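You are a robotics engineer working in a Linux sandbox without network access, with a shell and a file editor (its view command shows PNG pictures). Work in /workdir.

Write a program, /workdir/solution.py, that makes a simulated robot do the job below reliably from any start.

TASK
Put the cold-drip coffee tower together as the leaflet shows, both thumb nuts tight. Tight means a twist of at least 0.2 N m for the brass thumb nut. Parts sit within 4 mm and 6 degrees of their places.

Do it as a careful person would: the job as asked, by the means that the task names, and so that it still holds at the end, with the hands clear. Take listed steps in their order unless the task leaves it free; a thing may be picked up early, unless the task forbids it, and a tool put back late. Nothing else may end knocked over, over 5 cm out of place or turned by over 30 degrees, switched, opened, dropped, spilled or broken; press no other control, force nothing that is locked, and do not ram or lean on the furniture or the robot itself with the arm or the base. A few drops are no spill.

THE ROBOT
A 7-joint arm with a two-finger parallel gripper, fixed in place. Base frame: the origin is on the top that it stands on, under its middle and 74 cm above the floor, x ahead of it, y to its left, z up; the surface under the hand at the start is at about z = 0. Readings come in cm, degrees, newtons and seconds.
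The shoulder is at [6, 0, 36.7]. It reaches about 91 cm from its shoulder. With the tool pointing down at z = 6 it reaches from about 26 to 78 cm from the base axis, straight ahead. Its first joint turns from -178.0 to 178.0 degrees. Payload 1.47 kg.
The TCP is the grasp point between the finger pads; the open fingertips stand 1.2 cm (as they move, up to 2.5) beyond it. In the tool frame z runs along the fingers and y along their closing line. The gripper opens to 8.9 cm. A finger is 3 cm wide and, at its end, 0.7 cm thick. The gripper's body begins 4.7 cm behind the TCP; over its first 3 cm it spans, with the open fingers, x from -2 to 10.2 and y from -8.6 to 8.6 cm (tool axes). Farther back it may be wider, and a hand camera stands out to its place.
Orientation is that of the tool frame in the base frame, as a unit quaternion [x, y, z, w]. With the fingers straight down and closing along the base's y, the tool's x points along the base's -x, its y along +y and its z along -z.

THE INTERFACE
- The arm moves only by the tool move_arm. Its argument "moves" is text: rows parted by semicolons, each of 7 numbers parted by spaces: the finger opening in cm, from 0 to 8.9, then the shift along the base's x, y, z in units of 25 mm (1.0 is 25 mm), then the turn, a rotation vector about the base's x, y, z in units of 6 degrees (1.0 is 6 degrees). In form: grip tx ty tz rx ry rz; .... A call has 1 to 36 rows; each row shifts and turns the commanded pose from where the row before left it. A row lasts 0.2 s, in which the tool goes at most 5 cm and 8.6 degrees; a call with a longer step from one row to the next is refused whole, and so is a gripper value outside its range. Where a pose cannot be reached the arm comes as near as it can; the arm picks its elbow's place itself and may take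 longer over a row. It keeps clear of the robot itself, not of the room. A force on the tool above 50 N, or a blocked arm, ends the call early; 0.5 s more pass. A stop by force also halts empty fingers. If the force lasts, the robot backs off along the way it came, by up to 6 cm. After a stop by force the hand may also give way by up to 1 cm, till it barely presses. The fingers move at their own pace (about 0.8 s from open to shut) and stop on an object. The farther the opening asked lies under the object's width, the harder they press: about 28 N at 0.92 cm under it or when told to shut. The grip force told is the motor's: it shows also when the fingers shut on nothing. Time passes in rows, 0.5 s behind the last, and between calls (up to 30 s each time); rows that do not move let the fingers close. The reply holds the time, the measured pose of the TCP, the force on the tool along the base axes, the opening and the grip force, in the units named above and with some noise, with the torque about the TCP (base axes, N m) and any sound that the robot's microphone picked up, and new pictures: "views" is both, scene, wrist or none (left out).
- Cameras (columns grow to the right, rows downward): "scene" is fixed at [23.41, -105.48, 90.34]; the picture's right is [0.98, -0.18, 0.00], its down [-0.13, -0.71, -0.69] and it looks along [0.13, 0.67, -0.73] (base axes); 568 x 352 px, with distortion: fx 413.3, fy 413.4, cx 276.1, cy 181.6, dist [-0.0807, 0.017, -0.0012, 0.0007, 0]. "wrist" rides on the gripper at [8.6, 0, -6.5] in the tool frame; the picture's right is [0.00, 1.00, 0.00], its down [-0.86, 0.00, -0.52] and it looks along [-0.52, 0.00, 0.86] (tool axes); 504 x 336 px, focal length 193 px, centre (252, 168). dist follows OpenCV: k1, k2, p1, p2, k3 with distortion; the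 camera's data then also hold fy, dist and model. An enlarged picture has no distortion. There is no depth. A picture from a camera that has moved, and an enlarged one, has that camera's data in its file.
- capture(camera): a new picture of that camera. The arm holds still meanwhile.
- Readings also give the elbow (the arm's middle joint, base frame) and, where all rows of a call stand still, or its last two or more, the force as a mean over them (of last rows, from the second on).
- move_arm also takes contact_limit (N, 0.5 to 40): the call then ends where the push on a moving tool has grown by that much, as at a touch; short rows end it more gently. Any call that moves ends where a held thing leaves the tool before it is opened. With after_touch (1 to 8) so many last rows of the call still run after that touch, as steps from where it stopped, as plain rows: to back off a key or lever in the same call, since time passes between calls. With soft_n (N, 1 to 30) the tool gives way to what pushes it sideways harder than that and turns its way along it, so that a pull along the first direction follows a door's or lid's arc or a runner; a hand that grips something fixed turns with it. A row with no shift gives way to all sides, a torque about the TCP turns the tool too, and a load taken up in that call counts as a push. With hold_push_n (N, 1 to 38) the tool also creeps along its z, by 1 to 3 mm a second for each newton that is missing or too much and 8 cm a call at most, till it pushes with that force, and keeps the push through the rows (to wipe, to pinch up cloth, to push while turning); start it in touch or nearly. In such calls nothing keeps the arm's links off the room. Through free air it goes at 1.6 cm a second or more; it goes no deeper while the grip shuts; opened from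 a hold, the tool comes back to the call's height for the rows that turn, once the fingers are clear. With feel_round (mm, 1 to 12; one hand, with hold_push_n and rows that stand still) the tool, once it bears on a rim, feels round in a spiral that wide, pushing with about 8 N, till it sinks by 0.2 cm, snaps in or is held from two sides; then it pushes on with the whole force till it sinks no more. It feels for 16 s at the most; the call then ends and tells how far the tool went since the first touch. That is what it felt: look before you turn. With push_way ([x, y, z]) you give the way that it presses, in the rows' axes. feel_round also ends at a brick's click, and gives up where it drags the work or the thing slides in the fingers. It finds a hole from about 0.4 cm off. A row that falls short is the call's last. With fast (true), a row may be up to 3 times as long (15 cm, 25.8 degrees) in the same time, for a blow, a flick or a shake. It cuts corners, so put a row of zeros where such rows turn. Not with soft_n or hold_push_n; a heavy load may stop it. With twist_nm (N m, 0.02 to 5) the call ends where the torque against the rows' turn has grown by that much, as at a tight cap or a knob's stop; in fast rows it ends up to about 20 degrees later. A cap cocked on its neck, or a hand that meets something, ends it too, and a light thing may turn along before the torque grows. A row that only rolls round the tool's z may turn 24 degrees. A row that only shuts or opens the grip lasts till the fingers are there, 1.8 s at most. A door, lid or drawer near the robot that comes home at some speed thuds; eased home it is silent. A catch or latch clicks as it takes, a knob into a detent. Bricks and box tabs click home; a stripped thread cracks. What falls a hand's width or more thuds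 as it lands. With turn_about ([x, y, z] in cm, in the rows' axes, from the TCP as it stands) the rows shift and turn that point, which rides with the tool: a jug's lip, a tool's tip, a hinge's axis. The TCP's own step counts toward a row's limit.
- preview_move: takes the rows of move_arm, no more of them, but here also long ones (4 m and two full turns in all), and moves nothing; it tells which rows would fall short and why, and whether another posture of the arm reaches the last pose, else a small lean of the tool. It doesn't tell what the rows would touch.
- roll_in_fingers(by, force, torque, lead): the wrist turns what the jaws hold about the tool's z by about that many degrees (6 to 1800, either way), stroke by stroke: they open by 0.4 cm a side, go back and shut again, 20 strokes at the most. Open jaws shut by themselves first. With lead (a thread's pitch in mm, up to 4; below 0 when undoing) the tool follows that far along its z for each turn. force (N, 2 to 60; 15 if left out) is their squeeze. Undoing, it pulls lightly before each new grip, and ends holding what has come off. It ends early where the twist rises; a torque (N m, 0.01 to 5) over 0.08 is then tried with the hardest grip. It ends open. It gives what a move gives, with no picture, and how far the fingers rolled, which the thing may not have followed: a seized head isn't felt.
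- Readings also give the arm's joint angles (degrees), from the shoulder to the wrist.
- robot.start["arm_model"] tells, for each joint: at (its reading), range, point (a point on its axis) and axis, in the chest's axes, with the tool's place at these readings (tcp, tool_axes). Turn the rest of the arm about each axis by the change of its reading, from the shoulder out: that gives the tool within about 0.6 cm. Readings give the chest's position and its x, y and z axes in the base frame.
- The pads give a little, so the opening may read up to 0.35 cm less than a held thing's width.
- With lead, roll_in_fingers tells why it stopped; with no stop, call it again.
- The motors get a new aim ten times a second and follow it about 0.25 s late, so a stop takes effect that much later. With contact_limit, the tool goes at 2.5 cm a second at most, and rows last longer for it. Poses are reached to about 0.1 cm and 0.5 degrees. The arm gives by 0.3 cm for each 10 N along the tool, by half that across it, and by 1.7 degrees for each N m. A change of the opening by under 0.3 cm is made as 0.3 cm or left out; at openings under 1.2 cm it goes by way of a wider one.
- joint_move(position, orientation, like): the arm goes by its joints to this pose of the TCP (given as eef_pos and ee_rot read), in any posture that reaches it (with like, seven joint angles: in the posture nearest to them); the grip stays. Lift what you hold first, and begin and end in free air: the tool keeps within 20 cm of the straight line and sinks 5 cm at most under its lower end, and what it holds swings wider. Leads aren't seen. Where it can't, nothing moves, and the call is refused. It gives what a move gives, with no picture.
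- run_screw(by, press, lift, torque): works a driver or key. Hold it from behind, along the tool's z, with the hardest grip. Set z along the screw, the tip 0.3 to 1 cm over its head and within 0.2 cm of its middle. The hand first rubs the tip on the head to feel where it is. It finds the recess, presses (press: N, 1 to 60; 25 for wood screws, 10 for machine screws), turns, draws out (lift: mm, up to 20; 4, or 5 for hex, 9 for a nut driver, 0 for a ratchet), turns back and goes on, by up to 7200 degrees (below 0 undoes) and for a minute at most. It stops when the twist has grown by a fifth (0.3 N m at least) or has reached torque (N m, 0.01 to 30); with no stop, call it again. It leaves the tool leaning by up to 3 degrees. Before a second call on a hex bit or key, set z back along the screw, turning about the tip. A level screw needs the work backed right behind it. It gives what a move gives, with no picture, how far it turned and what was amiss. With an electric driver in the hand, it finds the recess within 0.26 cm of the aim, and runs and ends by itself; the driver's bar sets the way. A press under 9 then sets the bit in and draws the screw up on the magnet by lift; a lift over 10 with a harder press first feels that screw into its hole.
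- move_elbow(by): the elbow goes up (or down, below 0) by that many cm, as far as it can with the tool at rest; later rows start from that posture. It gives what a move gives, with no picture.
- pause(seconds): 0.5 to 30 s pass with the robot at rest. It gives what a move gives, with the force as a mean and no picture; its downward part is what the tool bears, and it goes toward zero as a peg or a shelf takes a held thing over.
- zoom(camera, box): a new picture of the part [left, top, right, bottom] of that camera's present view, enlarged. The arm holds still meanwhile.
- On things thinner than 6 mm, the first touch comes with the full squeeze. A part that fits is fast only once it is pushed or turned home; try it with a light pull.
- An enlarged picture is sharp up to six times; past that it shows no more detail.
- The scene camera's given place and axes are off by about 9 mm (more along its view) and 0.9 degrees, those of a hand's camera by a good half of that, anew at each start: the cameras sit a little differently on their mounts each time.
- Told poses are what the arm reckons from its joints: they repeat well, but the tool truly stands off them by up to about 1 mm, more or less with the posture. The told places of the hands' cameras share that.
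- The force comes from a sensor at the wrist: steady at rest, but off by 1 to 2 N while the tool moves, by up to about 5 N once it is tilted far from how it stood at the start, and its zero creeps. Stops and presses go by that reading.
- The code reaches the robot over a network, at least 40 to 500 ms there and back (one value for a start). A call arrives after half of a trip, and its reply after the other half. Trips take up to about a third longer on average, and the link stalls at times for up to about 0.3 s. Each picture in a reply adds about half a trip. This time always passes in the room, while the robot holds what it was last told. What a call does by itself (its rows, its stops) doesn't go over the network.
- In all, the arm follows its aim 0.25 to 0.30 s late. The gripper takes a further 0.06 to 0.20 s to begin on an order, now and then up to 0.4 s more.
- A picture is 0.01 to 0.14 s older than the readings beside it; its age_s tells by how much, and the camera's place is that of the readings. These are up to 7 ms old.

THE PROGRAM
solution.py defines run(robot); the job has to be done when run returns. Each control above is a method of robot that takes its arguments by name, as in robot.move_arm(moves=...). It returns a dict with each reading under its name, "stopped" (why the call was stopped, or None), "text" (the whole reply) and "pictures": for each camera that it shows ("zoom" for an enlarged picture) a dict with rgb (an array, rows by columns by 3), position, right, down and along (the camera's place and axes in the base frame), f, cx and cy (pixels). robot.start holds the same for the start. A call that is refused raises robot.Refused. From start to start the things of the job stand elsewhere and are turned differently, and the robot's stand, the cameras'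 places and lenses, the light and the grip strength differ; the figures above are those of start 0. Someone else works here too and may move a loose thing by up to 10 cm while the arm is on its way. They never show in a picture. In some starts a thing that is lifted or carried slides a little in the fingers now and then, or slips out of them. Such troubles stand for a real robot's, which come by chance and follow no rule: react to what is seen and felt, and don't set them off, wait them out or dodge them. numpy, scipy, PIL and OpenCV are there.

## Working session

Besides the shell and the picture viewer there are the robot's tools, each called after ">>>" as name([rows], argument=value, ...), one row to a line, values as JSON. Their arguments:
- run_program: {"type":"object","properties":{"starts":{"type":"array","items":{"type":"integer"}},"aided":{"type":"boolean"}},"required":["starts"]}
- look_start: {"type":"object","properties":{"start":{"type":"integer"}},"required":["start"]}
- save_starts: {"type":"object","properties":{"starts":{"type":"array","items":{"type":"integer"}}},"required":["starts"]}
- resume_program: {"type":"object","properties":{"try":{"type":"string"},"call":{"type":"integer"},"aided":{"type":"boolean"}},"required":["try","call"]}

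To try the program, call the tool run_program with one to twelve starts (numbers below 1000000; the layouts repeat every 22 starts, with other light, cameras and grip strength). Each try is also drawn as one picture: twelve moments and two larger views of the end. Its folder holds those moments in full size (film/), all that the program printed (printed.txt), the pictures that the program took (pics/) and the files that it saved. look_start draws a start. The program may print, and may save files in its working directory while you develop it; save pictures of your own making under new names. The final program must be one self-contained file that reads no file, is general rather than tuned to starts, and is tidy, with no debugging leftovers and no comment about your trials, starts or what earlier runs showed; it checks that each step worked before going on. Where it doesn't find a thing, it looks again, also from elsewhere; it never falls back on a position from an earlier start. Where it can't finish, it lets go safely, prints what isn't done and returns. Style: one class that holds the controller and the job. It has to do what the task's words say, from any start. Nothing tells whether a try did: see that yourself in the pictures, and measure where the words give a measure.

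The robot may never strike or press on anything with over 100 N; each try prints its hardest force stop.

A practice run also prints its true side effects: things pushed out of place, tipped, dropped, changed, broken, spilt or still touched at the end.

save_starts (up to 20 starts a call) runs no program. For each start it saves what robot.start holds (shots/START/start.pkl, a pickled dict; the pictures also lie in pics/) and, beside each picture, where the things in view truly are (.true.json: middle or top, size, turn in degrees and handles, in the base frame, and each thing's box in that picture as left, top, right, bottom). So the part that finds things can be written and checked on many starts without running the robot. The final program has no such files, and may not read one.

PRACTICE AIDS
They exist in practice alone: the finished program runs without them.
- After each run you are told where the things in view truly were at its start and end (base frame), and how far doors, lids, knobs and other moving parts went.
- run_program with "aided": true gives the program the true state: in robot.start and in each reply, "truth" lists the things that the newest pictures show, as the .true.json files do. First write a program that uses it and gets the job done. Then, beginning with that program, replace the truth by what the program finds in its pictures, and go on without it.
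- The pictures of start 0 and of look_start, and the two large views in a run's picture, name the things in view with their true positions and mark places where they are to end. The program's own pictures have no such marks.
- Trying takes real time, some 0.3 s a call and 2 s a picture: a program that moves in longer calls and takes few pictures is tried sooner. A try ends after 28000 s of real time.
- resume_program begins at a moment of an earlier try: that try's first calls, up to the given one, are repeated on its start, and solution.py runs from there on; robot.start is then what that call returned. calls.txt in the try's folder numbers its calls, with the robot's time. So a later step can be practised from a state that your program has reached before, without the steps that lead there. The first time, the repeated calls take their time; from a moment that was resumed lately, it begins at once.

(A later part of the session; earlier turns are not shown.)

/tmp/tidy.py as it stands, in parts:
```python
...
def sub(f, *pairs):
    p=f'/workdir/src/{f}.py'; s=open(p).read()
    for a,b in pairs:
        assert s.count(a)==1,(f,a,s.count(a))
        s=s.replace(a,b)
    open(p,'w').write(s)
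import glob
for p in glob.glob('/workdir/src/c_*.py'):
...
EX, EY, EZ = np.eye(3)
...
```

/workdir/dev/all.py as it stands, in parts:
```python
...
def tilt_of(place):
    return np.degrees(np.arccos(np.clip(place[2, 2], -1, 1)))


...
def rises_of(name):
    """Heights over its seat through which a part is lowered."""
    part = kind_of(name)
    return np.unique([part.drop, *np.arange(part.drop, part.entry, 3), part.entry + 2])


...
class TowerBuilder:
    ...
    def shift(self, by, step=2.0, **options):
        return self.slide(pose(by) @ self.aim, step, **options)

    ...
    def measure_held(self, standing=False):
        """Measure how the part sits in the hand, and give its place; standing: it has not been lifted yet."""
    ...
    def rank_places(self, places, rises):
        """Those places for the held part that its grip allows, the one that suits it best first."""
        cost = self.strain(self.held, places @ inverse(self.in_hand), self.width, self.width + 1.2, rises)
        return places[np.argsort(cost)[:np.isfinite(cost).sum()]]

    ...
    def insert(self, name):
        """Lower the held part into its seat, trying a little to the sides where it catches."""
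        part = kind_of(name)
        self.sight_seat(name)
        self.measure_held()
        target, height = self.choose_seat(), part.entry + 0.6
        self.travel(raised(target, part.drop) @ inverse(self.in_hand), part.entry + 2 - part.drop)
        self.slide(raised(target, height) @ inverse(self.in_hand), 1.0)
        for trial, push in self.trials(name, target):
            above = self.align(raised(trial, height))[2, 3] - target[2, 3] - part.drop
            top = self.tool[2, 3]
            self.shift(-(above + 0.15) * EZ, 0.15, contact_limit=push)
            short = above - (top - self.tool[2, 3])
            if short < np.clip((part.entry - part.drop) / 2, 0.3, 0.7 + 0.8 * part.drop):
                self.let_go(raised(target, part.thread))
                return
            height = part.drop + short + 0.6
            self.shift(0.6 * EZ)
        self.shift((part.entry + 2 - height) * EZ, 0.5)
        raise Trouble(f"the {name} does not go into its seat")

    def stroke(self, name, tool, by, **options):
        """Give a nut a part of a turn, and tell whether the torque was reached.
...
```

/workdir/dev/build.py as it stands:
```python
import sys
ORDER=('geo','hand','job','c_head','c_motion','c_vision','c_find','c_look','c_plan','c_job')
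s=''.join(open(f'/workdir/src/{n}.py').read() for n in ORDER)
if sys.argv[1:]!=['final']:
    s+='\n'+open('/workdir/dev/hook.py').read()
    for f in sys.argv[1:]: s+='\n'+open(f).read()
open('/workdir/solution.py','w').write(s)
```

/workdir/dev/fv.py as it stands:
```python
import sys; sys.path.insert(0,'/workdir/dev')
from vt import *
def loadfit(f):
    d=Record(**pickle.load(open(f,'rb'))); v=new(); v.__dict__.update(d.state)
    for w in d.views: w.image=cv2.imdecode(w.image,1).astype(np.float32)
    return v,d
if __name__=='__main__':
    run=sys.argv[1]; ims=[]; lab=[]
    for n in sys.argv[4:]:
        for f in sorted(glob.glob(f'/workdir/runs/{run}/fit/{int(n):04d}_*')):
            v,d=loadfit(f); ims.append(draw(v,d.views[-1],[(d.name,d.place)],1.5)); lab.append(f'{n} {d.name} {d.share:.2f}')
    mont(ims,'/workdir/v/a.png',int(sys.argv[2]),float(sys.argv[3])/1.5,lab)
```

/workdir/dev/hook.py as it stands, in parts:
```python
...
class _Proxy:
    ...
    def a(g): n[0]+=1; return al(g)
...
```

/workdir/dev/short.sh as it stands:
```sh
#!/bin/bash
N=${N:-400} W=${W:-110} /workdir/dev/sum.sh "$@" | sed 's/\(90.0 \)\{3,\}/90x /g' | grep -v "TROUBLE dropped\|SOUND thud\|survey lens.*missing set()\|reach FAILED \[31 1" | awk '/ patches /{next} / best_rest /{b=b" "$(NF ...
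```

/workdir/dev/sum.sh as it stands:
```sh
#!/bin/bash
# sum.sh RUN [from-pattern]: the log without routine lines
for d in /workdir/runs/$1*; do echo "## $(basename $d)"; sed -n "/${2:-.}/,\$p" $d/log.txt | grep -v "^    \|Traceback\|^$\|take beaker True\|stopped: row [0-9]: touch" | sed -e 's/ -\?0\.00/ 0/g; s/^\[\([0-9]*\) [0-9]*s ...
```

View /workdir/v/a.png

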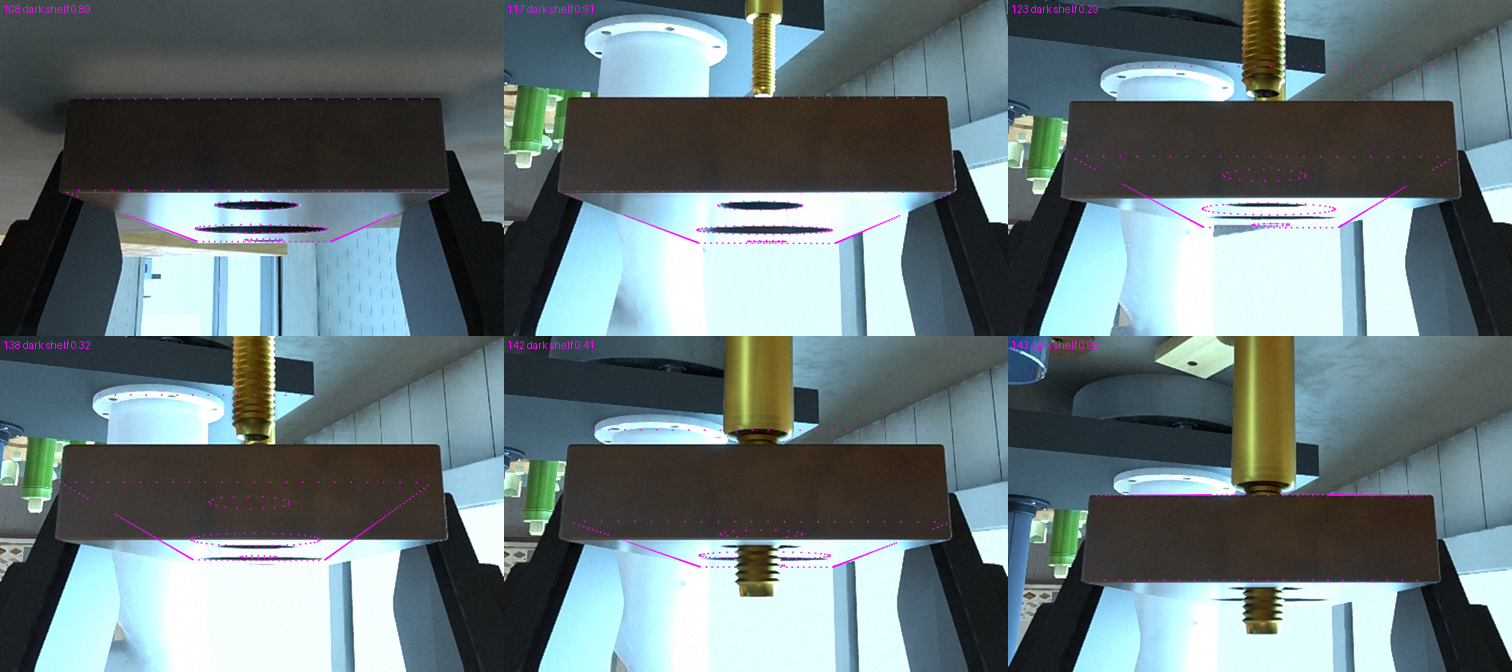

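```bash
cd /workdir && exec 2>&1; python3 - <<'E'
exec(open('/tmp/tidy.py').read().split('import glob')[0])
sub('c_job',('''            self.shift(0.6 * EZ)
        self.shift((part.entry''','''            self.shift(0.6 * EZ)
            askew = part.period and tilt_of(self.measure_held()) > 3
            if askew or not len(self.rank_places(target[None], rises_of(name))):  # it has slid, and needs a new grip
                break
        self.shift((part.entry'''))
E
awk 'length>120' src/*.py; grep -h "insert tries" runs/0[34][0-9]*/log.txt | awk '{print $NF}' | sort -n | uniq -c | tr '\n' ';'; echo; for f in runs/03[3-9]*/log.txt runs/04*/log.txt; do awk -v f=$f '/=====/{n=$4" "$5} /insert tries/{print f,n,$NF}' $f; done | sed 's/runs.//; s/.log.txt//' | tr '\n' ';'; cat dev/rs.sh; ls runs/045_start59/ck_* runs/045_start52/ck_* | tr '\n' ' '
```

```text
     27 2;      3 3;      1 4;      8 5;      1 6;      1 11;      1 12;      2 14;
033_start20 nut 2 2;033_start25 valve t 2;033_start29 dark shelf 2;033_start29 nut 1 2;033_start49 dark shelf 2;033_start49 nut 2 2;034_start24 nut 2 4;034_start28 nut 1 2;034_start42 dark shelf 2;034_start44 nut 2 5;037_start26 dark shelf 2;037_start30 nut 1 2;037_start30 nut 2 2;037_start32 dark shelf 2;037_start32 nut 1 2;037_start37 dark shelf 2;037_start39 dark shelf 3;037_start39 nut 1 2;037_start40 dark shelf 2;039_start32 nut 2 2;041_start12 nut 1 2;042_start0 nut 1 2;042_start12 dark shelf 2;042_start12 nut 1 2;042_start18 pale shelf 2;045_start52 dark shelf 14;045_start53 nut 1 5;045_start54 nut 2 2;045_start55 dark shelf 5;045_start55 pale shelf 2;045_start55 nut 2 5;045_start59 dark shelf 14;045_start60 nut 1 5;045_start60 nut 2 5;045_start62 cup t 3;045_start62 nut 1 2;045_start62 nut 2 2;#!/bin/bash
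# rs.sh RUN CKGLOB: point dev/resume at a checkpoint and tell the call number
f=$(ls /workdir/runs/$1/ck_*$2.pkl | head -1); echo $f > /workdir/dev/resume; n=$(basename $f | cut -d_ -f2)
echo $f; grep "^\[$n .*=====" /workdir/runs/$1/log.txt; echo "refused before: $(awk -v n=$n '/REFUSED/{gsub(/\[/,"",$1); if ($1+0<=n) c++} END{print c+0}' /workdir/runs/$1/log.txt)"; grep -E "^ *($((n-2))|$((n-1))|$n)\b" /workdir/runs/$1/calls.txt | cut -c1-90
runs/045_start52/ck_402_cup.pkl runs/045_start52/ck_443_filter.pkl runs/045_start52/ck_479_paleshelf.pkl runs/045_start52/ck_516_nut1.pkl runs/045_start52/ck_52_beaker.pkl runs/045_start52/ck_52_survey.pkl runs/045_start52/ck_637_nut2.pkl runs/045_start52/ck_760_tank.pkl runs/045_start52/ck_798_lid.pkl runs/045_start52/ck_835_valve.pkl runs/045_start52/ck_88_darkshelf.pkl runs/045_start59/ck_365_cup.pkl runs/045_start59/ck_398_filter.pkl runs/045_start59/ck_440_paleshelf.pkl runs/045_start59/ck_491_nut1.pkl runs/045_start59/ck_56_beaker.pkl runs/045_start59/ck_56_survey.pkl runs/045_start59/ck_610_nut2.pkl runs/045_start59/ck_727_tank.pkl runs/045_start59/ck_793_lid.pkl runs/045_start59/ck_825_valve.pkl runs/045_start59/ck_92_darkshelf.pkl 
```

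```bash
cd /workdir && cat dev/t_ins.py | head -30; for s in 53 55 60; do grep -E "=====|insert tries|inspect|align|measure_held" runs/045_start$s/log.txt | sed -n '/===== dark/,/===== tank/p' | cut -c1-110; done
```

```text
import sys,re; sys.path.insert(0,'/workdir/dev')
from fv import *
run,a,b=sys.argv[1],int(sys.argv[2]),int(sys.argv[3])
ev=[]
for f in sorted(glob.glob(f'/workdir/runs/{run}/fit/*')):
    k=int(f.split('/')[-1][:4])
    if a<=k<=b:
        v,d=loadfit(f); c=carry(d.place,[shape_of(d.name).height/2*EZ])[0]
        ts=[t for t in d.truth if NAMES.get(t['name'])==d.name.rstrip(' 12')]
        t=min(ts,key=lambda t:np.linalg.norm(t['centre']-c)) if ts else {}
        ev.append((k,f"{d.name} q{d.share:.2f} at {d.place[:3,3].round(2)} yaw {np.degrees(np.arctan2(d.place[1,0],d.place[0,0])):.1f} tilt {tilt_of(d.place):.1f} | true {t.get('centre')} {t.get('yaw')} {t.get('tilt','')}"))
for l in open(f'/workdir/runs/{run}/raw.txt'):
    m=re.match(r'(\d+) move_arm.*contact_limit.*eef_pos\': (\[.*?\]).*contact_force\': (\[.*?\]).*moment\': (\[.*?\])',l)
    if m and a<=int(m[1])<=b: ev.append((int(m[1]),f'   PUSH {m[2]} F {m[3]} M {m[4]} {"stopped" in l}'))
for k,s in sorted(ev): print(k,s)
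[121 478s] ===== dark shelf t 201.1
[159 543s] ===== cup t 264.9
[192 576s] ===== filter t 306.6
[229 617s] ===== pale shelf t 355.8
[264 651s] ===== nut 1 t 400.8
[332 721s] measure_held q0.86 [-0.02 0.00 0.00 0.00 -1.05 -0.00] w2.68
[338 728s] insert tries 5
[425 1108s] ===== nut 2 t 823.8
[544 1539s] ===== tank t 1220.5
[98 450s] ===== dark shelf t 160.8
[161 539s] insert tries 5
[163 541s] ===== cup t 249.0
[198 582s] measure_held q0.75 [-0.10 -0.01 -0.25 -0.00 -2.26 0.00] w4.87
[209 594s] ===== filter t 306.9
[233 617s] inspect cup True q0.68 [-0.10 0.07 0.00]
[248 634s] ===== pale shelf t 358.4
[280 672s] insert tries 2
[282 674s] ===== nut 1 t 402.4
[401 1052s] ===== nut 2 t 781.7
[436 1089s] measure_held q0.85 [-0.02 0.00 0.00 0.00 -1.17 -0.00] w2.67
[455 1107s] measure_held q0.85 [-0.02 0.01 -0.00 -0.00 -1.14 -0.00] w2.67
[474 1128s] insert tries 5
[561 1501s] ===== tank t 1200.6
[120 480s] ===== dark shelf t 218.6
[132 499s] inspect dark shelf False q0.30 [0.00 0.00 0.00]
[138 509s] inspect dark shelf False q0.28 [0.00 0.00 0.00]
[185 584s] ===== cup t 331.1
[220 623s] ===== filter t 382.0
[242 647s] inspect cup True q0.68 [0.02 0.02 0.00]
[255 663s] ===== pale shelf t 438.1
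[288 702s] ===== nut 1 t 486.5
[365 797s] insert tries 5
[452 1147s] ===== nut 2 t 954.7
[521 1242s] insert tries 5
[608 1629s] ===== tank t 1402.6
```

```bash
cd /workdir && python3 dev/t_ins.py 045_start60 300 368 | cut -c1-140 | grep -v "^3[0-9]* nut.*zzz" | awk '/PUSH/{print last; print; next} /stand/{print; next} {last=$0}'; python3 dev/t_ins.py 045_start60 470 524 | cut -c1-140 |awk '/PUSH/{print last; print; next} /stand/{print; next} {last=$0}';  python3 dev/t_ins.py 045_start53 280 342 | cut -c1-140 |awk '/PUSH/{print last; print; next} /stand/{print; next} {last=$0}'; python3 dev/t_ins.py 045_start55 98 162 | cut -c1-140 |awk '/PUSH/{print last; print; next} /stand/{print; next} {last=$0}'
```

```text
Traceback (most recent call last):
  File "/workdir/dev/t_ins.py", line 9, in <module>
    ts=[t for t in d.truth if NAMES.get(t['name'])==d.name.rstrip(' 12')]
                   ^^^^^^^
TypeError: 'NoneType' object is not iterable
Traceback (most recent call last):
  File "/workdir/dev/t_ins.py", line 9, in <module>
    ts=[t for t in d.truth if NAMES.get(t['name'])==d.name.rstrip(' 12')]
                   ^^^^^^^
TypeError: 'NoneType' object is not iterable
Traceback (most recent call last):
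  File "/workdir/dev/t_ins.py", line 9, in <module>
    ts=[t for t in d.truth if NAMES.get(t['name'])==d.name.rstrip(' 12')]
                   ^^^^^^^
TypeError: 'NoneType' object is not iterable
Traceback (most recent call last):
  File "/workdir/dev/t_ins.py", line 9, in <module>
    ts=[t for t in d.truth if NAMES.get(t['name'])==d.name.rstrip(' 12')]
                   ^^^^^^^
TypeError: 'NoneType' object is not iterable
```

```bash
cd /workdir && sed -i 's/for t in d.truth if/for t in d.truth or [] if/' dev/t_ins.py; g(){ python3 dev/t_ins.py $@ | cut -d'|' -f1 | cut -c1-140 | awk '/PUSH/{print last; print; next} /stand/{print; next} {last=$0}'; echo; }; g 045_start60 300 368; g 045_start60 470 524; g 045_start53 280 342; g 045_start55 110 162
```

```text
310 stand q0.85 at [53.62 25.47  0.  ] yaw 94.6 tilt 0.0 
316 nut 1 q0.90 at [54.2  18.75 24.8 ] yaw 10.7 tilt 0.2 
317    PUSH [53.87, 18.62, 27.1] F [-0.7, -0.3, 0.5] M [-0.05, 0.03, -0.01] True
320 nut 1 q0.89 at [54.17 18.74 24.63] yaw 10.8 tilt 0.3 
321    PUSH [53.87, 18.62, 27.03] F [-0.1, 0.0, -0.2] M [-0.05, 0.06, 0.0] True
339 nut 1 q0.90 at [54.23 18.62 24.62] yaw 10.8 tilt 0.2 
340    PUSH [53.89, 18.55, 27.11] F [-1.3, 0.0, 0.3] M [-0.03, 0.04, 0.0] True
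352 nut 1 q0.90 at [54.23 18.84 24.68] yaw 10.7 tilt 0.2 
353    PUSH [53.96, 18.76, 27.18] F [0.0, -0.1, 0.7] M [-0.01, 0.04, 0.01] True
362 nut 1 q0.89 at [54.03 18.74 24.74] yaw 10.8 tilt 0.1 
363    PUSH [53.8, 18.57, 26.55] F [1.9, -1.8, 0.3] M [-0.09, -0.04, -0.03] True

473 stand q0.85 at [53.61 25.47  0.  ] yaw 94.6 tilt 0.0 
481 nut 2 q0.88 at [53.06 32.27 24.81] yaw 34.6 tilt 0.2 
482    PUSH [53.08, 32.31, 27.02] F [0.4, -0.3, 0.8] M [0.08, 0.05, 0.0] True
488 nut 2 q0.88 at [53.11 32.2  24.86] yaw 34.6 tilt 0.1 
489    PUSH [53.12, 32.21, 26.94] F [-0.7, -0.4, 1.0] M [0.0, -0.03, 0.01] True
492 nut 2 q0.89 at [53.13 32.21 24.78] yaw 34.6 tilt 0.3 
493    PUSH [53.2, 32.24, 26.93] F [-0.4, -0.5, 0.8] M [0.0, 0.01, 0.02] True
499 nut 2 q0.88 at [53.1  32.34 24.81] yaw 34.6 tilt 0.1 
500    PUSH [53.05, 32.26, 26.9] F [-0.5, -0.5, 0.5] M [-0.02, 0.07, 0.02] True
518 nut 2 q0.88 at [52.91 32.33 24.79] yaw 34.6 tilt 0.2 
519    PUSH [52.93, 32.24, 26.27] F [-0.4, -2.5, 1.9] M [-0.06, 0.03, 0.02] False

286 stand q0.83 at [45.6  26.11  0.  ] yaw 3.9 tilt 0.0 
298 nut 1 q0.86 at [38.84 25.67 24.84] yaw 39.7 tilt 0.4 
299    PUSH [38.91, 25.61, 27.02] F [-1.2, 0.1, -0.6] M [-0.07, -0.08, -0.01] True
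302 nut 1 q0.87 at [38.84 25.65 24.73] yaw 39.7 tilt 0.3 
303    PUSH [38.91, 25.6, 26.94] F [-0.5, 0.4, -0.8] M [-0.07, -0.08, 0.0] True
309 nut 1 q0.87 at [38.93 25.66 24.61] yaw 39.7 tilt 0.4 
310    PUSH [39.02, 25.61, 27.05] F [-1.3, 0.3, 0.2] M [-0.11, -0.12, 0.0] True
328 nut 1 q0.86 at [38.88 25.8  24.71] yaw 39.8 tilt 0.4 
329    PUSH [38.89, 25.72, 27.03] F [-0.9, -0.1, 0.3] M [-0.04, -0.06, -0.01] True
335 nut 1 q0.87 at [38.77 25.7  24.71] yaw 39.7 tilt 0.3 
336    PUSH [38.77, 25.53, 26.4] F [-0.4, -3.2, 1.2] M [-0.02, -0.06, 0.03] False

123 stand q0.82 at [47.04 13.02  0.  ] yaw 76.8 tilt 0.0 
132 dark shelf q0.91 at [47.09 13.03 24.82] yaw 77.0 tilt 0.3 
133    PUSH [48.07, 17.31, 24.14] F [-0.4, 0.3, 0.2] M [-0.1, -0.05, 0.0] True
136 dark shelf q0.92 at [47.07 13.03 21.96] yaw 77.0 tilt 0.3 
137    PUSH [48.05, 17.33, 24.12] F [-0.6, 0.0, 0.8] M [0.0, -0.05, -0.01] True
140 dark shelf q0.92 at [47.09 13.06 21.94] yaw 77.0 tilt 0.3 
141    PUSH [48.07, 17.34, 24.08] F [-0.8, -0.1, 0.3] M [0.04, -0.06, -0.01] True
147 dark shelf q0.90 at [47.1  13.08 21.95] yaw 77.0 tilt 0.3 
148    PUSH [47.97, 17.34, 23.99] F [-0.9, 0.0, -0.9] M [0.03, -0.11, -0.02] True
157 dark shelf q0.88 at [46.95 13.1  21.79] yaw 76.7 tilt 0.1 
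158    PUSH [47.92, 17.35, 19.74] F [-0.9, -0.6, -0.3] M [-0.03, -0.05, -0.03] False
157 dark shelf q0.88 at [46.95 13.1  21.79] yaw 76.7 tilt 0.1 
159    PUSH [47.93, 17.36, 14.95] F [-0.7, 0.2, -0.8] M [-0.01, -0.1, -0.03] False
```

```bash
cd /workdir && python3 dev/build.py && python3 dev/undefined.py
```

```text
undefined set()
unused top {'run'}
unused methods set()
unknown self. set()
```

>>> run_program(starts=[58,63,64,66,67,68,69,70,71,72,74,81], aided=false)

```text
start 58: the program ran to its end; ended at 1378 s after 607 calls; force stops 0; side effects: none; picture: runs/046_start58/film.png
truly, at the start (base frame, cm): coffee tower stand middle [39.5, -3.7, 12.1], turned 172.0 degrees; clear beaker middle [61.1, -13.4, 3.4], turned 125.0 degrees; dark shelf middle [54.8, -23.7, 0.7], turned -43.0 degrees; amber grounds cup middle [66.2, -4.4, 3.7], turned -134.0 degrees; coffee filter middle [76.2, -10.8, 3.0], turned 82.0 degrees; pale shelf middle [22.0, 14.7, 0.7], turned 135.0 degrees; blue water tank middle [25.3, 23.4, 4.6], turned 52.0 degrees; wooden tank lid middle [34.4, 15.4, 1.0], turned 19.0 degrees; brass drip valve middle [48.9, 9.6, 0.7], turned 15.0 degrees; brass thumb nut middle [73.9, -19.1, 0.8], turned -104.0 degrees; brass thumb nut middle [60.0, 1.4, 0.8], turned 51.0 degrees; leaflet middle [40.1, -40.6, 13.3], turned 142.0 degrees
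truly, at the end (base frame, cm): coffee tower stand middle [39.5, -3.7, 12.1], turned 172.0 degrees; clear beaker middle [39.5, -3.8, 5.8], turned 81.0 degrees; dark shelf middle [39.6, -3.7, 12.1], turned -8.0 degrees; amber grounds cup middle [39.6, -3.7, 13.9], turned -106.0 degrees; pale shelf middle [39.6, -3.7, 22.1], turned -8.0 degrees; blue water tank middle [39.6, -3.8, 24.8], turned -4.0 degrees; wooden tank lid middle [39.6, -3.8, 29.7], turned -13.0 degrees; brass drip valve middle [39.5, -3.8, 27.9], turned 1.0 degrees; brass thumb nut middle [46.3, -4.6, 23.6], turned -143.0 degrees
The tower is together and both nuts are tight.

start 63: the program ran to its end; ended at 1330 s after 596 calls; force stops 0; side effects: none; picture: runs/046_start63/film.png
truly, at the start (base frame, cm): coffee tower stand middle [40.8, 25.3, 12.1], turned -77.0 degrees; clear beaker middle [62.5, 31.1, 3.4], turned 87.0 degrees; dark shelf middle [69.4, 9.1, 0.7], turned -7.0 degrees; amber grounds cup middle [60.3, 20.2, 3.7], turned 147.0 degrees; coffee filter middle [77.5, 36.9, 3.0], turned -87.0 degrees; pale shelf middle [23.0, 8.7, 0.7], turned -179.0 degrees; blue water tank middle [47.6, 3.8, 4.6], turned -86.0 degrees; wooden tank lid middle [24.1, 21.7, 1.0], turned -122.0 degrees; brass drip valve middle [25.4, 36.2, 0.7], turned -4.0 degrees; brass thumb nut middle [74.0, 18.8, 0.8], turned 175.0 degrees; brass thumb nut middle [54.1, 5.8, 0.8], turned 75.0 degrees; leaflet middle [80.9, -12.4, 13.3], turned -173.0 degrees
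truly, at the end (base frame, cm): coffee tower stand middle [40.8, 25.3, 12.1], turned -77.0 degrees; clear beaker middle [40.8, 25.3, 5.8], turned 129.0 degrees; dark shelf middle [40.8, 25.4, 12.1], turned 103.0 degrees; amber grounds cup middle [40.8, 25.4, 13.9], turned -170.0 degrees; coffee filter middle [40.8, 25.3, 16.2], turned -11.0 degrees; pale shelf middle [40.8, 25.4, 22.1], turned -77.0 degrees; blue water tank middle [40.8, 25.4, 24.8], turned -55.0 degrees; wooden tank lid middle [40.7, 25.4, 29.7], turned 132.0 degrees; brass drip valve middle [40.7, 25.5, 27.8], turned 56.0 degrees; brass thumb nut middle [42.3, 18.7, 23.6], turned 138.0 degrees; brass thumb nut middle [39.3, 32.0, 23.6], turned 62.0 degrees
The tower is together and both nuts are tight.

start 64: the program ran to its end; ended at 1136 s after 890 calls; force stops 5, the hardest at 59 N; side effects: none; picture: runs/046_start64/film.png
truly, at the start (base frame, cm): coffee tower stand middle [39.9, -33.6, 12.1], turned -39.0 degrees; clear beaker middle [22.0, -34.5, 3.4], turned 81.0 degrees; dark shelf middle [27.4, -10.1, 0.7], turned 170.0 degrees; amber grounds cup middle [7.1, -20.4, 3.7], turned 10.0 degrees; coffee filter middle [16.2, -28.9, 3.0], turned -136.0 degrees; pale shelf middle [69.0, -44.0, 0.7], turned -67.0 degrees; blue water tank middle [28.6, -46.2, 4.6], turned 63.0 degrees; wooden tank lid middle [41.5, -52.9, 1.0], turned 154.0 degrees; brass drip valve middle [54.2, -53.6, 0.7], turned 162.0 degrees; brass thumb nut middle [56.3, -31.3, 0.8], turned 148.0 degrees; brass thumb nut middle [50.8, -24.2, 0.8], turned -86.0 degrees; wooden valve holder middle [48.4, -61.9, 2.0], turned -40.0 degrees
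truly, at the end (base frame, cm): coffee tower stand middle [39.9, -33.6, 12.1], turned -39.0 degrees; clear beaker middle [39.9, -33.6, 5.8], turned 144.0 degrees; dark shelf middle [39.9, -33.7, 12.1], turned 141.0 degrees; amber grounds cup middle [39.4, -33.2, 16.5], turned 146.0 degrees; coffee filter middle [20.3, -29.9, 3.0], turned 51.0 degrees; pale shelf middle [69.0, -44.0, 0.7], turned -67.0 degrees; blue water tank middle [28.6, -46.2, 4.6], turned 63.0 degrees; wooden tank lid middle [41.5, -52.9, 1.0], turned 154.0 degrees; brass drip valve middle [54.2, -53.6, 0.7], turned 162.0 degrees; brass thumb nut middle [56.3, -31.3, 0.8], turned 148.0 degrees; brass thumb nut middle [50.8, -24.2, 0.8], turned -86.0 degrees; wooden valve holder middle [48.4, -61.9, 2.0], turned -40.0 degrees
Trying again: the beaker slipped out of the fingers.
Trying again: the dark shelf can't be put in its seat as it is held.
Trying again: the cup slipped out of the fingers.
Trying again: the filter does not go into its seat.
Trying again: the filter does not go into its seat.
Trying again: the filter does not go into its seat.
Trying again: the filter does not go into its seat.
Trying again: the filter does not go into its seat.
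Trying again: the filter does not go into its seat.
Trying again: the filter does not go into its seat.
Trying again: the filter does not go into its seat.
Giving up: the filter could not be fitted.
Not done: filter, pale shelf, nut 1, nut 2, tank, lid, valve.

start 66: the program ran to its end; ended at 1383 s after 685 calls; force stops 0; side effects: none; picture: runs/046_start66/film.png
truly, at the start (base frame, cm): coffee tower stand middle [44.1, -34.7, 12.1], turned -40.0 degrees; clear beaker middle [20.6, -28.3, 3.4], turned -139.0 degrees; dark shelf middle [24.4, -8.8, 0.7], turned 6.0 degrees; amber grounds cup middle [26.2, -40.3, 3.7], turned 59.0 degrees; coffee filter middle [34.4, -43.2, 3.0], turned 123.0 degrees; pale shelf middle [64.7, -45.8, 0.7], turned -26.0 degrees; blue water tank middle [37.3, -53.7, 4.6], turned 146.0 degrees; wooden tank lid middle [54.1, -51.5, 1.0], turned -138.0 degrees; brass drip valve middle [58.2, -63.3, 0.7], turned 170.0 degrees; brass thumb nut middle [29.5, -47.0, 0.8], turned 146.0 degrees; brass thumb nut middle [57.7, -31.0, 0.8], turned 131.0 degrees; wooden valve holder middle [48.4, -61.9, 2.0], turned -40.0 degrees
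truly, at the end (base frame, cm): coffee tower stand middle [44.2, -34.7, 12.1], turned -40.0 degrees; clear beaker middle [44.3, -34.8, 5.8], turned -152.0 degrees; dark shelf middle [44.3, -34.7, 12.1], turned -40.0 degrees; amber grounds cup middle [44.3, -34.7, 13.9], turned 79.0 degrees; coffee filter middle [44.2, -34.8, 16.2], turned 95.0 degrees; pale shelf middle [44.2, -34.6, 22.1], turned -40.0 degrees; blue water tank middle [44.2, -34.7, 24.8], turned 165.0 degrees; wooden tank lid middle [44.2, -34.7, 29.7], turned 122.0 degrees; brass drip valve middle [44.1, -34.8, 27.8], turned 125.0 degrees; brass thumb nut middle [49.4, -39.1, 23.6], turned 89.0 degrees; brass thumb nut middle [39.0, -30.3, 23.6], turned 169.0 degrees; leaflet middle [39.0, 13.9, 13.3], turned -52.0 degrees
Trying again: the dark shelf can't be put in its seat as it is held.
The tower is together and both nuts are tight.

start 67: the program ran to its end; ended at 1423 s after 626 calls; force stops 0; side effects: none; picture: runs/046_start67/film.png
truly, at the start (base frame, cm): coffee tower stand middle [46.7, 30.4, 12.1], turned 100.0 degrees; clear beaker middle [73.4, 31.3, 3.4], turned 146.0 degrees; dark shelf middle [74.6, 17.6, 0.7], turned 161.0 degrees; amber grounds cup middle [59.9, 14.6, 3.7], turned 46.0 degrees; coffee filter middle [59.1, 39.6, 3.0], turned -9.0 degrees; pale shelf middle [26.4, 11.7, 0.7], turned -150.0 degrees; blue water tank middle [26.6, 29.0, 4.6], turned -23.0 degrees; wooden tank lid middle [32.2, 39.4, 1.0], turned -142.0 degrees; brass drip valve middle [9.4, 34.0, 0.7], turned 155.0 degrees; brass thumb nut middle [45.2, 15.3, 0.8], turned -45.0 degrees; brass thumb nut middle [61.8, 26.1, 0.8], turned 93.0 degrees; wooden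 valve holder middle [22.0, 39.5, 2.0], turned -175.0 degrees
truly, at the end (base frame, cm): coffee tower stand middle [46.7, 30.4, 12.1], turned 100.0 degrees; clear beaker middle [46.7, 30.5, 5.8], turned -149.0 degrees; dark shelf middle [46.8, 30.4, 12.1], turned -80.0 degrees; amber grounds cup middle [46.8, 30.4, 13.9], turned 97.0 degrees; coffee filter middle [46.9, 30.5, 16.2], turned 19.0 degrees; pale shelf middle [46.8, 30.4, 22.1], turned -80.0 degrees; blue water tank middle [46.8, 30.4, 24.8], turned -43.0 degrees; wooden tank lid middle [46.8, 30.4, 29.7], turned -138.0 degrees; brass drip valve middle [46.7, 30.4, 27.8], turned 25.0 degrees; brass thumb nut middle [47.9, 23.7, 23.6], turned -155.0 degrees; brass thumb nut middle [45.6, 37.1, 23.6], turned -5.0 degrees
Trying again: the beaker slipped out of the fingers.
The tower is together and both nuts are tight.

start 68: the program ran to its end; ended at 1352 s after 628 calls; force stops 0; side effects: none; picture: runs/046_start68/film.png
truly, at the start (base frame, cm): coffee tower stand middle [24.4, -37.9, 12.1], turned 87.0 degrees; clear beaker middle [36.2, -53.9, 3.4], turned -82.0 degrees; dark shelf middle [24.9, -60.3, 0.7], turned -85.0 degrees; amber grounds cup middle [37.3, -67.0, 3.7], turned 143.0 degrees; coffee filter middle [27.3, -79.0, 3.0], turned 153.0 degrees; pale shelf middle [31.0, -16.1, 0.7], turned 93.0 degrees; blue water tank middle [9.5, -38.0, 4.6], turned -91.0 degrees; wooden tank lid middle [40.8, -4.1, 1.0], turned 76.0 degrees; brass drip valve middle [11.5, -27.5, 0.7], turned 125.0 degrees; brass thumb nut middle [37.9, -33.4, 0.8], turned -13.0 degrees; brass thumb nut middle [35.8, 5.1, 0.8], turned -21.0 degrees; wooden valve holder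 middle [39.5, -12.0, 2.0], turned 95.0 degrees
truly, at the end (base frame, cm): coffee tower stand middle [24.4, -37.9, 12.1], turned 87.0 degrees; clear beaker middle [24.4, -37.9, 5.8], turned -79.0 degrees; dark shelf middle [24.3, -37.9, 12.1], turned -94.0 degrees; amber grounds cup middle [24.4, -38.0, 13.9], turned 145.0 degrees; coffee filter middle [24.3, -37.9, 16.2], turned 131.0 degrees; pale shelf middle [24.4, -38.0, 22.1], turned 86.0 degrees; blue water tank middle [24.4, -38.0, 24.8], turned -86.0 degrees; wooden tank lid middle [24.3, -38.0, 29.7], turned 66.0 degrees; brass drip valve middle [24.3, -37.9, 27.8], turned -105.0 degrees; brass thumb nut middle [24.0, -44.7, 23.6], turned -29.0 degrees; brass thumb nut middle [24.8, -31.1, 23.6], turned -36.0 degrees
The tower is together and both nuts are tight.

start 69: the program ran to its end; ended at 1376 s after 640 calls; force stops 0; side effects: none; picture: runs/046_start69/film.png
truly, at the start (base frame, cm): coffee tower stand middle [43.1, 20.4, 12.1], turned 81.0 degrees; clear beaker middle [36.7, 37.4, 3.4], turned 44.0 degrees; dark shelf middle [77.1, 24.2, 0.7], turned -155.0 degrees; amber grounds cup middle [81.0, 37.1, 3.7], turned 122.0 degrees; coffee filter middle [67.0, 37.1, 3.0], turned -89.0 degrees; pale shelf middle [22.5, 8.8, 0.7], turned -180.0 degrees; blue water tank middle [55.4, 40.6, 4.6], turned -72.0 degrees; wooden tank lid middle [25.7, 21.3, 1.0], turned -137.0 degrees; brass drip valve middle [26.9, 45.0, 2.7], turned 158.0 degrees; brass thumb nut middle [58.5, 22.0, 0.8], turned -96.0 degrees; brass thumb nut middle [64.3, 31.0, 0.8], turned 177.0 degrees; leaflet middle [70.7, -8.2, 13.3], turned -171.0 degrees; wooden valve holder middle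 [25.6, 39.8, 2.0], turned -178.0 degrees
truly, at the end (base frame, cm): coffee tower stand middle [43.1, 20.4, 12.1], turned 81.0 degrees; clear beaker middle [43.2, 20.3, 5.8], turned 36.0 degrees; dark shelf middle [43.1, 20.4, 12.1], turned 81.0 degrees; amber grounds cup middle [43.2, 20.4, 13.9], turned -112.0 degrees; coffee filter middle [43.3, 20.3, 16.2], turned -31.0 degrees; pale shelf middle [43.2, 20.4, 22.1], turned -99.0 degrees; blue water tank middle [43.1, 20.4, 24.8], turned -73.0 degrees; wooden tank lid middle [43.1, 20.3, 29.7], turned 91.0 degrees; brass drip valve middle [43.2, 20.3, 27.8], turned 89.0 degrees; brass thumb nut middle [44.1, 27.1, 23.6], turned -95.0 degrees; brass thumb nut middle [42.0, 13.6, 23.6], turned 161.0 degrees
The tower is together and both nuts are tight.

start 70: the program ran to its end; ended at 1384 s after 635 calls; force stops 0; side effects: none; picture: runs/046_start70/film.png
truly, at the start (base frame, cm): coffee tower stand middle [45.9, -15.2, 12.1], turned -125.0 degrees; clear beaker middle [74.8, -28.7, 3.4], turned 51.0 degrees; dark shelf middle [59.9, -42.6, 0.7], turned 60.0 degrees; amber grounds cup middle [66.1, -17.5, 3.7], turned 72.0 degrees; coffee filter middle [51.7, -37.5, 3.0], turned 78.0 degrees; pale shelf middle [25.6, -15.3, 0.7], turned -120.0 degrees; blue water tank middle [39.4, -2.1, 4.6], turned -41.0 degrees; wooden tank lid middle [25.4, 3.4, 1.0], turned 147.0 degrees; brass drip valve middle [41.9, 9.7, 0.7], turned -19.0 degrees; brass thumb nut middle [39.3, -35.4, 0.8], turned 91.0 degrees; brass thumb nut middle [50.3, 3.0, 0.8], turned -108.0 degrees; wooden valve holder middle [36.4, 12.4, 2.0], turned 140.0 degrees
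truly, at the end (base frame, cm): coffee tower stand middle [45.8, -15.2, 12.1], turned -126.0 degrees; clear beaker middle [45.8, -15.2, 5.8], turned 93.0 degrees; dark shelf middle [45.8, -15.2, 12.1], turned -126.0 degrees; amber grounds cup middle [45.8, -15.2, 13.9], turned 102.0 degrees; pale shelf middle [45.9, -15.2, 22.1], turned 54.0 degrees; blue water tank middle [45.9, -15.3, 24.8], turned -71.0 degrees; wooden tank lid middle [45.8, -15.3, 29.7], turned -51.0 degrees; brass drip valve middle [45.8, -15.4, 27.8], turned -153.0 degrees; brass thumb nut middle [49.7, -9.7, 23.6], turned 53.0 degrees; brass thumb nut middle [41.8, -20.7, 23.6], turned -147.0 degrees
The tower is together and both nuts are tight.

start 71: the program ran to its end; ended at 1392 s after 635 calls; force stops 0; side effects: none; picture: runs/046_start71/film.png
truly, at the start (base frame, cm): coffee tower stand middle [44.4, -18.5, 12.1], turned -40.0 degrees; clear beaker middle [60.3, -13.2, 3.4], turned 36.0 degrees; dark shelf middle [67.7, -41.4, 0.7], turned 110.0 degrees; amber grounds cup middle [76.6, -21.6, 3.7], turned 116.0 degrees; coffee filter middle [54.6, 0.6, 3.0], turned -117.0 degrees; pale shelf middle [21.9, 2.0, 0.7], turned 118.0 degrees; blue water tank middle [48.4, 4.3, 4.6], turned 45.0 degrees; wooden tank lid middle [26.1, 18.9, 1.0], turned -145.0 degrees; brass drip valve middle [45.7, -3.2, 0.8], turned 88.0 degrees; brass thumb nut middle [52.1, -10.9, 0.8], turned 164.0 degrees; brass thumb nut middle [67.0, -8.8, 0.8], turned -111.0 degrees; wooden valve holder middle [37.6, 4.1, 2.0], turned 131.0 degrees
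truly, at the end (base frame, cm): coffee tower stand middle [44.4, -18.5, 12.1], turned -39.0 degrees; clear beaker middle [44.4, -18.5, 5.8], turned 45.0 degrees; dark shelf middle [44.4, -18.5, 12.1], turned 140.0 degrees; amber grounds cup middle [44.4, -18.6, 13.9], turned 88.0 degrees; pale shelf middle [44.4, -18.5, 22.1], turned 141.0 degrees; blue water tank middle [44.4, -18.5, 24.8], turned 17.0 degrees; wooden tank lid middle [44.4, -18.6, 29.7], turned -101.0 degrees; brass drip valve middle [44.4, -18.5, 27.8], turned -88.0 degrees; brass thumb nut middle [49.7, -22.8, 23.6], turned 95.0 degrees
The tower is together and both nuts are tight.

start 72: the program ran to its end; ended at 1302 s after 606 calls; force stops 0; side effects: none; picture: runs/046_start72/film.png
truly, at the start (base frame, cm): coffee tower stand middle [39.2, -6.0, 12.1], turned 135.0 degrees; clear beaker middle [55.1, -13.4, 3.4], turned -49.0 degrees; dark shelf middle [55.0, -33.2, 0.7], turned -54.0 degrees; amber grounds cup middle [66.0, -22.1, 3.7], turned -108.0 degrees; coffee filter middle [63.7, -6.8, 3.0], turned 19.0 degrees; pale shelf middle [25.9, 12.7, 0.7], turned 105.0 degrees; blue water tank middle [27.6, 32.2, 4.6], turned -47.0 degrees; wooden tank lid middle [16.0, 25.6, 1.0], turned -17.0 degrees; brass drip valve middle [25.6, -15.3, 0.7], turned 10.0 degrees; brass thumb nut middle [53.4, -0.3, 0.8], turned 18.0 degrees; brass thumb nut middle [36.9, 16.7, 0.8], turned -26.0 degrees
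truly, at the end (base frame, cm): coffee tower stand middle [39.3, -6.1, 12.1], turned 135.0 degrees; clear beaker middle [39.2, -6.0, 5.8], turned -46.0 degrees; dark shelf middle [39.3, -6.1, 12.1], turned -45.0 degrees; amber grounds cup middle [39.3, -6.0, 13.9], turned -45.0 degrees; coffee filter middle [39.3, -5.9, 16.2], turned 45.0 degrees; pale shelf middle [39.3, -6.0, 22.1], turned 135.0 degrees; blue water tank middle [39.3, -6.0, 24.8], turned -57.0 degrees; wooden tank lid middle [39.3, -6.0, 29.7], turned 46.0 degrees; brass drip valve middle [39.3, -6.1, 27.8], turned -82.0 degrees; brass thumb nut middle [44.0, -10.9, 23.6], turned 73.0 degrees
The tower is together and both nuts are tight.

start 74: the program ran to its end; ended at 1444 s after 684 calls; force stops 0; side effects: none; picture: runs/046_start74/film.png
truly, at the start (base frame, cm): coffee tower stand middle [41.7, 23.5, 12.1], turned 89.0 degrees; clear beaker middle [55.2, 14.4, 3.4], turned -53.0 degrees; dark shelf middle [71.8, 18.2, 0.7], turned -15.0 degrees; amber grounds cup middle [81.5, 29.1, 3.7], turned 118.0 degrees; coffee filter middle [70.6, 28.6, 3.0], turned -118.0 degrees; pale shelf middle [22.2, 15.0, 0.7], turned 165.0 degrees; blue water tank middle [55.8, 27.3, 4.6], turned -80.0 degrees; wooden tank lid middle [26.2, 29.7, 1.0], turned -114.0 degrees; brass drip valve middle [14.0, 30.3, 0.7], turned -44.0 degrees; brass thumb nut middle [51.7, 38.8, 0.8], turned -84.0 degrees; brass thumb nut middle [39.3, 41.7, 0.8], turned 87.0 degrees; wooden valve holder middle [22.0, 39.5, 2.0], turned -175.0 degrees; tall bamboo post middle [-12.5, 25.5, 9.4], turned -175.0 degrees; red strainer middle [-11.0, 36.5, 2.5], turned -180.0 degrees
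truly, at the end (base frame, cm): coffee tower stand middle [41.7, 23.5, 12.1], turned 90.0 degrees; clear beaker middle [41.7, 23.5, 5.8], turned -35.0 degrees; dark shelf middle [41.7, 23.5, 12.1], turned 89.0 degrees; amber grounds cup middle [41.6, 23.5, 13.9], turned -128.0 degrees; coffee filter middle [41.7, 23.4, 16.2], turned -107.0 degrees; pale shelf middle [41.7, 23.6, 22.1], turned 89.0 degrees; blue water tank middle [41.7, 23.5, 24.8], turned -74.0 degrees; wooden tank lid middle [41.7, 23.4, 29.7], turned -96.0 degrees; brass drip valve middle [41.7, 23.5, 27.8], turned -155.0 degrees; brass thumb nut middle [41.7, 30.3, 23.6], turned 21.0 degrees
Trying again: the dark shelf slipped out of the fingers.
Trying again: the dark shelf slipped out of the fingers.
The tower is together and both nuts are tight.

start 81: the program ran to its end; ended at 985 s after 823 calls; force stops 0; side effects: none; picture: runs/046_start81/film.png
truly, at the start (base frame, cm): coffee tower stand middle [45.9, 4.3, 12.1], turned -159.0 degrees; clear beaker middle [68.9, 18.4, 3.4], turned 30.0 degrees; dark shelf middle [79.8, 8.8, 0.7], turned -108.0 degrees; amber grounds cup middle [48.6, 20.5, 3.7], turned 19.0 degrees; coffee filter middle [59.8, 18.7, 3.0], turned 22.0 degrees; pale shelf middle [23.0, -1.5, 0.7], turned 159.0 degrees; blue water tank middle [28.0, 15.3, 4.6], turned -129.0 degrees; wooden tank lid middle [17.9, 12.5, 1.0], turned 81.0 degrees; brass drip valve middle [41.4, 20.6, 0.7], turned 161.0 degrees; brass thumb nut middle [25.1, 25.3, 0.8], turned 15.0 degrees; brass thumb nut middle [66.6, 9.4, 0.8], turned 166.0 degrees; leaflet middle [73.0, -23.8, 13.3], turned 173.0 degrees
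truly, at the end (base frame, cm): coffee tower stand middle [48.7, 5.5, 12.1], turned -160.0 degrees; clear beaker middle [48.4, 5.5, 5.8], turned -11.0 degrees; dark shelf middle [48.7, 5.5, 17.0], turned 20.0 degrees; amber grounds cup middle [48.6, 20.5, 3.7], turned 19.0 degrees; coffee filter middle [59.8, 18.7, 3.0], turned 22.0 degrees; pale shelf middle [23.0, -1.5, 0.7], turned 159.0 degrees; blue water tank middle [28.0, 15.3, 4.6], turned -129.0 degrees; wooden tank lid middle [17.9, 12.5, 1.0], turned 81.0 degrees; brass drip valve middle [41.4, 20.6, 0.7], turned 161.0 degrees; brass thumb nut middle [25.1, 25.3, 0.8], turned 15.0 degrees; brass thumb nut middle [66.6, 9.4, 0.8], turned 166.0 degrees
Trying again: the dark shelf slipped out of the fingers.
Trying again: the dark shelf was not found.
Trying again: the dark shelf was not found.
Trying again: the dark shelf was not found.
Trying again: the dark shelf was not found.
Trying again: the dark shelf was not found.
Trying again: the dark shelf was not found.
Trying again: the dark shelf was not found.
Giving up: the dark shelf could not be fitted.
Not done: dark shelf, cup, filter, pale shelf, nut 1, nut 2, tank, lid, valve.
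```

```bash
cd /workdir && H=45 dev/short.sh 046_start64 | cut -c1-150 | head -42; H=30 dev/short.sh 046_start81 | cut -c1-150 | head -14; rm -f v/a.png; python3 - <<'E'
from PIL import Image
W=Image.new('RGB',(1280,800))
for i,r in enumerate(('046_start64','046_start81')):
    W.paste(Image.open(f'runs/{r}/film.png').crop((0,600,1280,1000)),(0,400*i))
W.save('v/a.png')
E
```

```text
## 046_start64
46=beaker 
61   stopped: row 7: the held thing left the tool [22.05, -34.38, 11.27]
61 TROUBLE the beaker slipped out of the fingers [22 -34 11]
     q0.96t0 
85 relocate beaker [22.6 -34.0 0.0] tilt 0
106 measure_held q0.82 [0.00 0 0.31 0 0.08 0] w5.68
117=darkshelf 
      gpick
121 REFUSED joint_move [-102 -15 86 167 21 38 152] from [-57 -17 30 132 3 83 160]
124 REFUSED joint_move [-102 -15 86 167 21 38 152] from [-54 -7 33 158 2 49 166]
127 REFUSED joint_move [-102 -15 86 167 21 38 152] from [-55 -5 33 166 -0 38 168]
150 reach FAILED [19 -28 3 -6 19 -162]
150 take dark shelf False F0.1
      g-6
159   stopped: row 13: touch [28.9, -10.37, 3.26]
161 inspect dark shelf False q0.15 [0.00 0 0]
162 take dark shelf False F0.2
      g-6
167 inspect dark shelf False q0.14 [0.00 0 0]
181 relocate dark shelf [36.8 -9.2 0.0] tilt 0
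181 take dark shelf False F0.1
201 measure_held q0.95 [0.05 0.01 0.34 0 3.35 0] w5.6
201 TROUBLE the dark shelf can't be put in its seat as it is held [48 -27 30]
208   stopped: row 8: touch [36.55, -14.3, 2.55]
210 put_aside dark shelf at [31 -26 0]
243=cup 
      gpick
259 REFUSED joint_move [-66 7 -15 138 -75 8 15] from [-69 -1 -38 157 -157 -25 76]
261   stopped: row 8: the held thing left the tool [9.98, -29.35, 14.95]
261 TROUBLE the cup slipped out of the fingers [10 -29 15]
     q0.69t90 
289 relocate cup [6.7 -14.1 2.5] tilt 90
294 inspect cup False q0.44 [0.00 0 0]
     q0.73t90 
322 relocate cup [6.7 -14.1 2.5] tilt 90
322 take cup False F0.1
327 inspect cup False q0.46 [0.00 0 0]
     q0.70t90 
354 relocate cup [6.7 -14.1 2.5] tilt 90
354 take cup False F0.1
381 measure_held q0.36 [0.07 0.01 0.01 0 0.32 0] w4.91
## 046_start81
56=beaker 100=darkshelf 
      g[72
144 measure_held q0.96 [-0.22 0 -0.17 0 -2.54 0] w5.61
150 measure_held q0.98 [1.45 -0.03 2.00 0 14.94 0] w5.61
154 measure_held q0.47 [0.68 -0.09 -0.22 0 7.11 0] w5.61
164 align [0.36 0.32 0.66 -1.17 4.48 -0.50]
169   stopped: row 13: the held thing left the tool [53.8, 7.25, 23.76]
169 TROUBLE the dark shelf slipped out of the fingers [54 7 24]
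169 insert tries 3
195 review dark shelf True q0.31 [0.35 0.33 4.63 2.01 -4.40 -0.51]
203 inspect dark shelf False q0.42 [0.00 0 0]
267 TROUBLE the dark shelf was not found [6 31 38]
291 review dark shelf True q0.42 [0.22 -0.13 4.37 -0.37 -2.30 -5.06]
```

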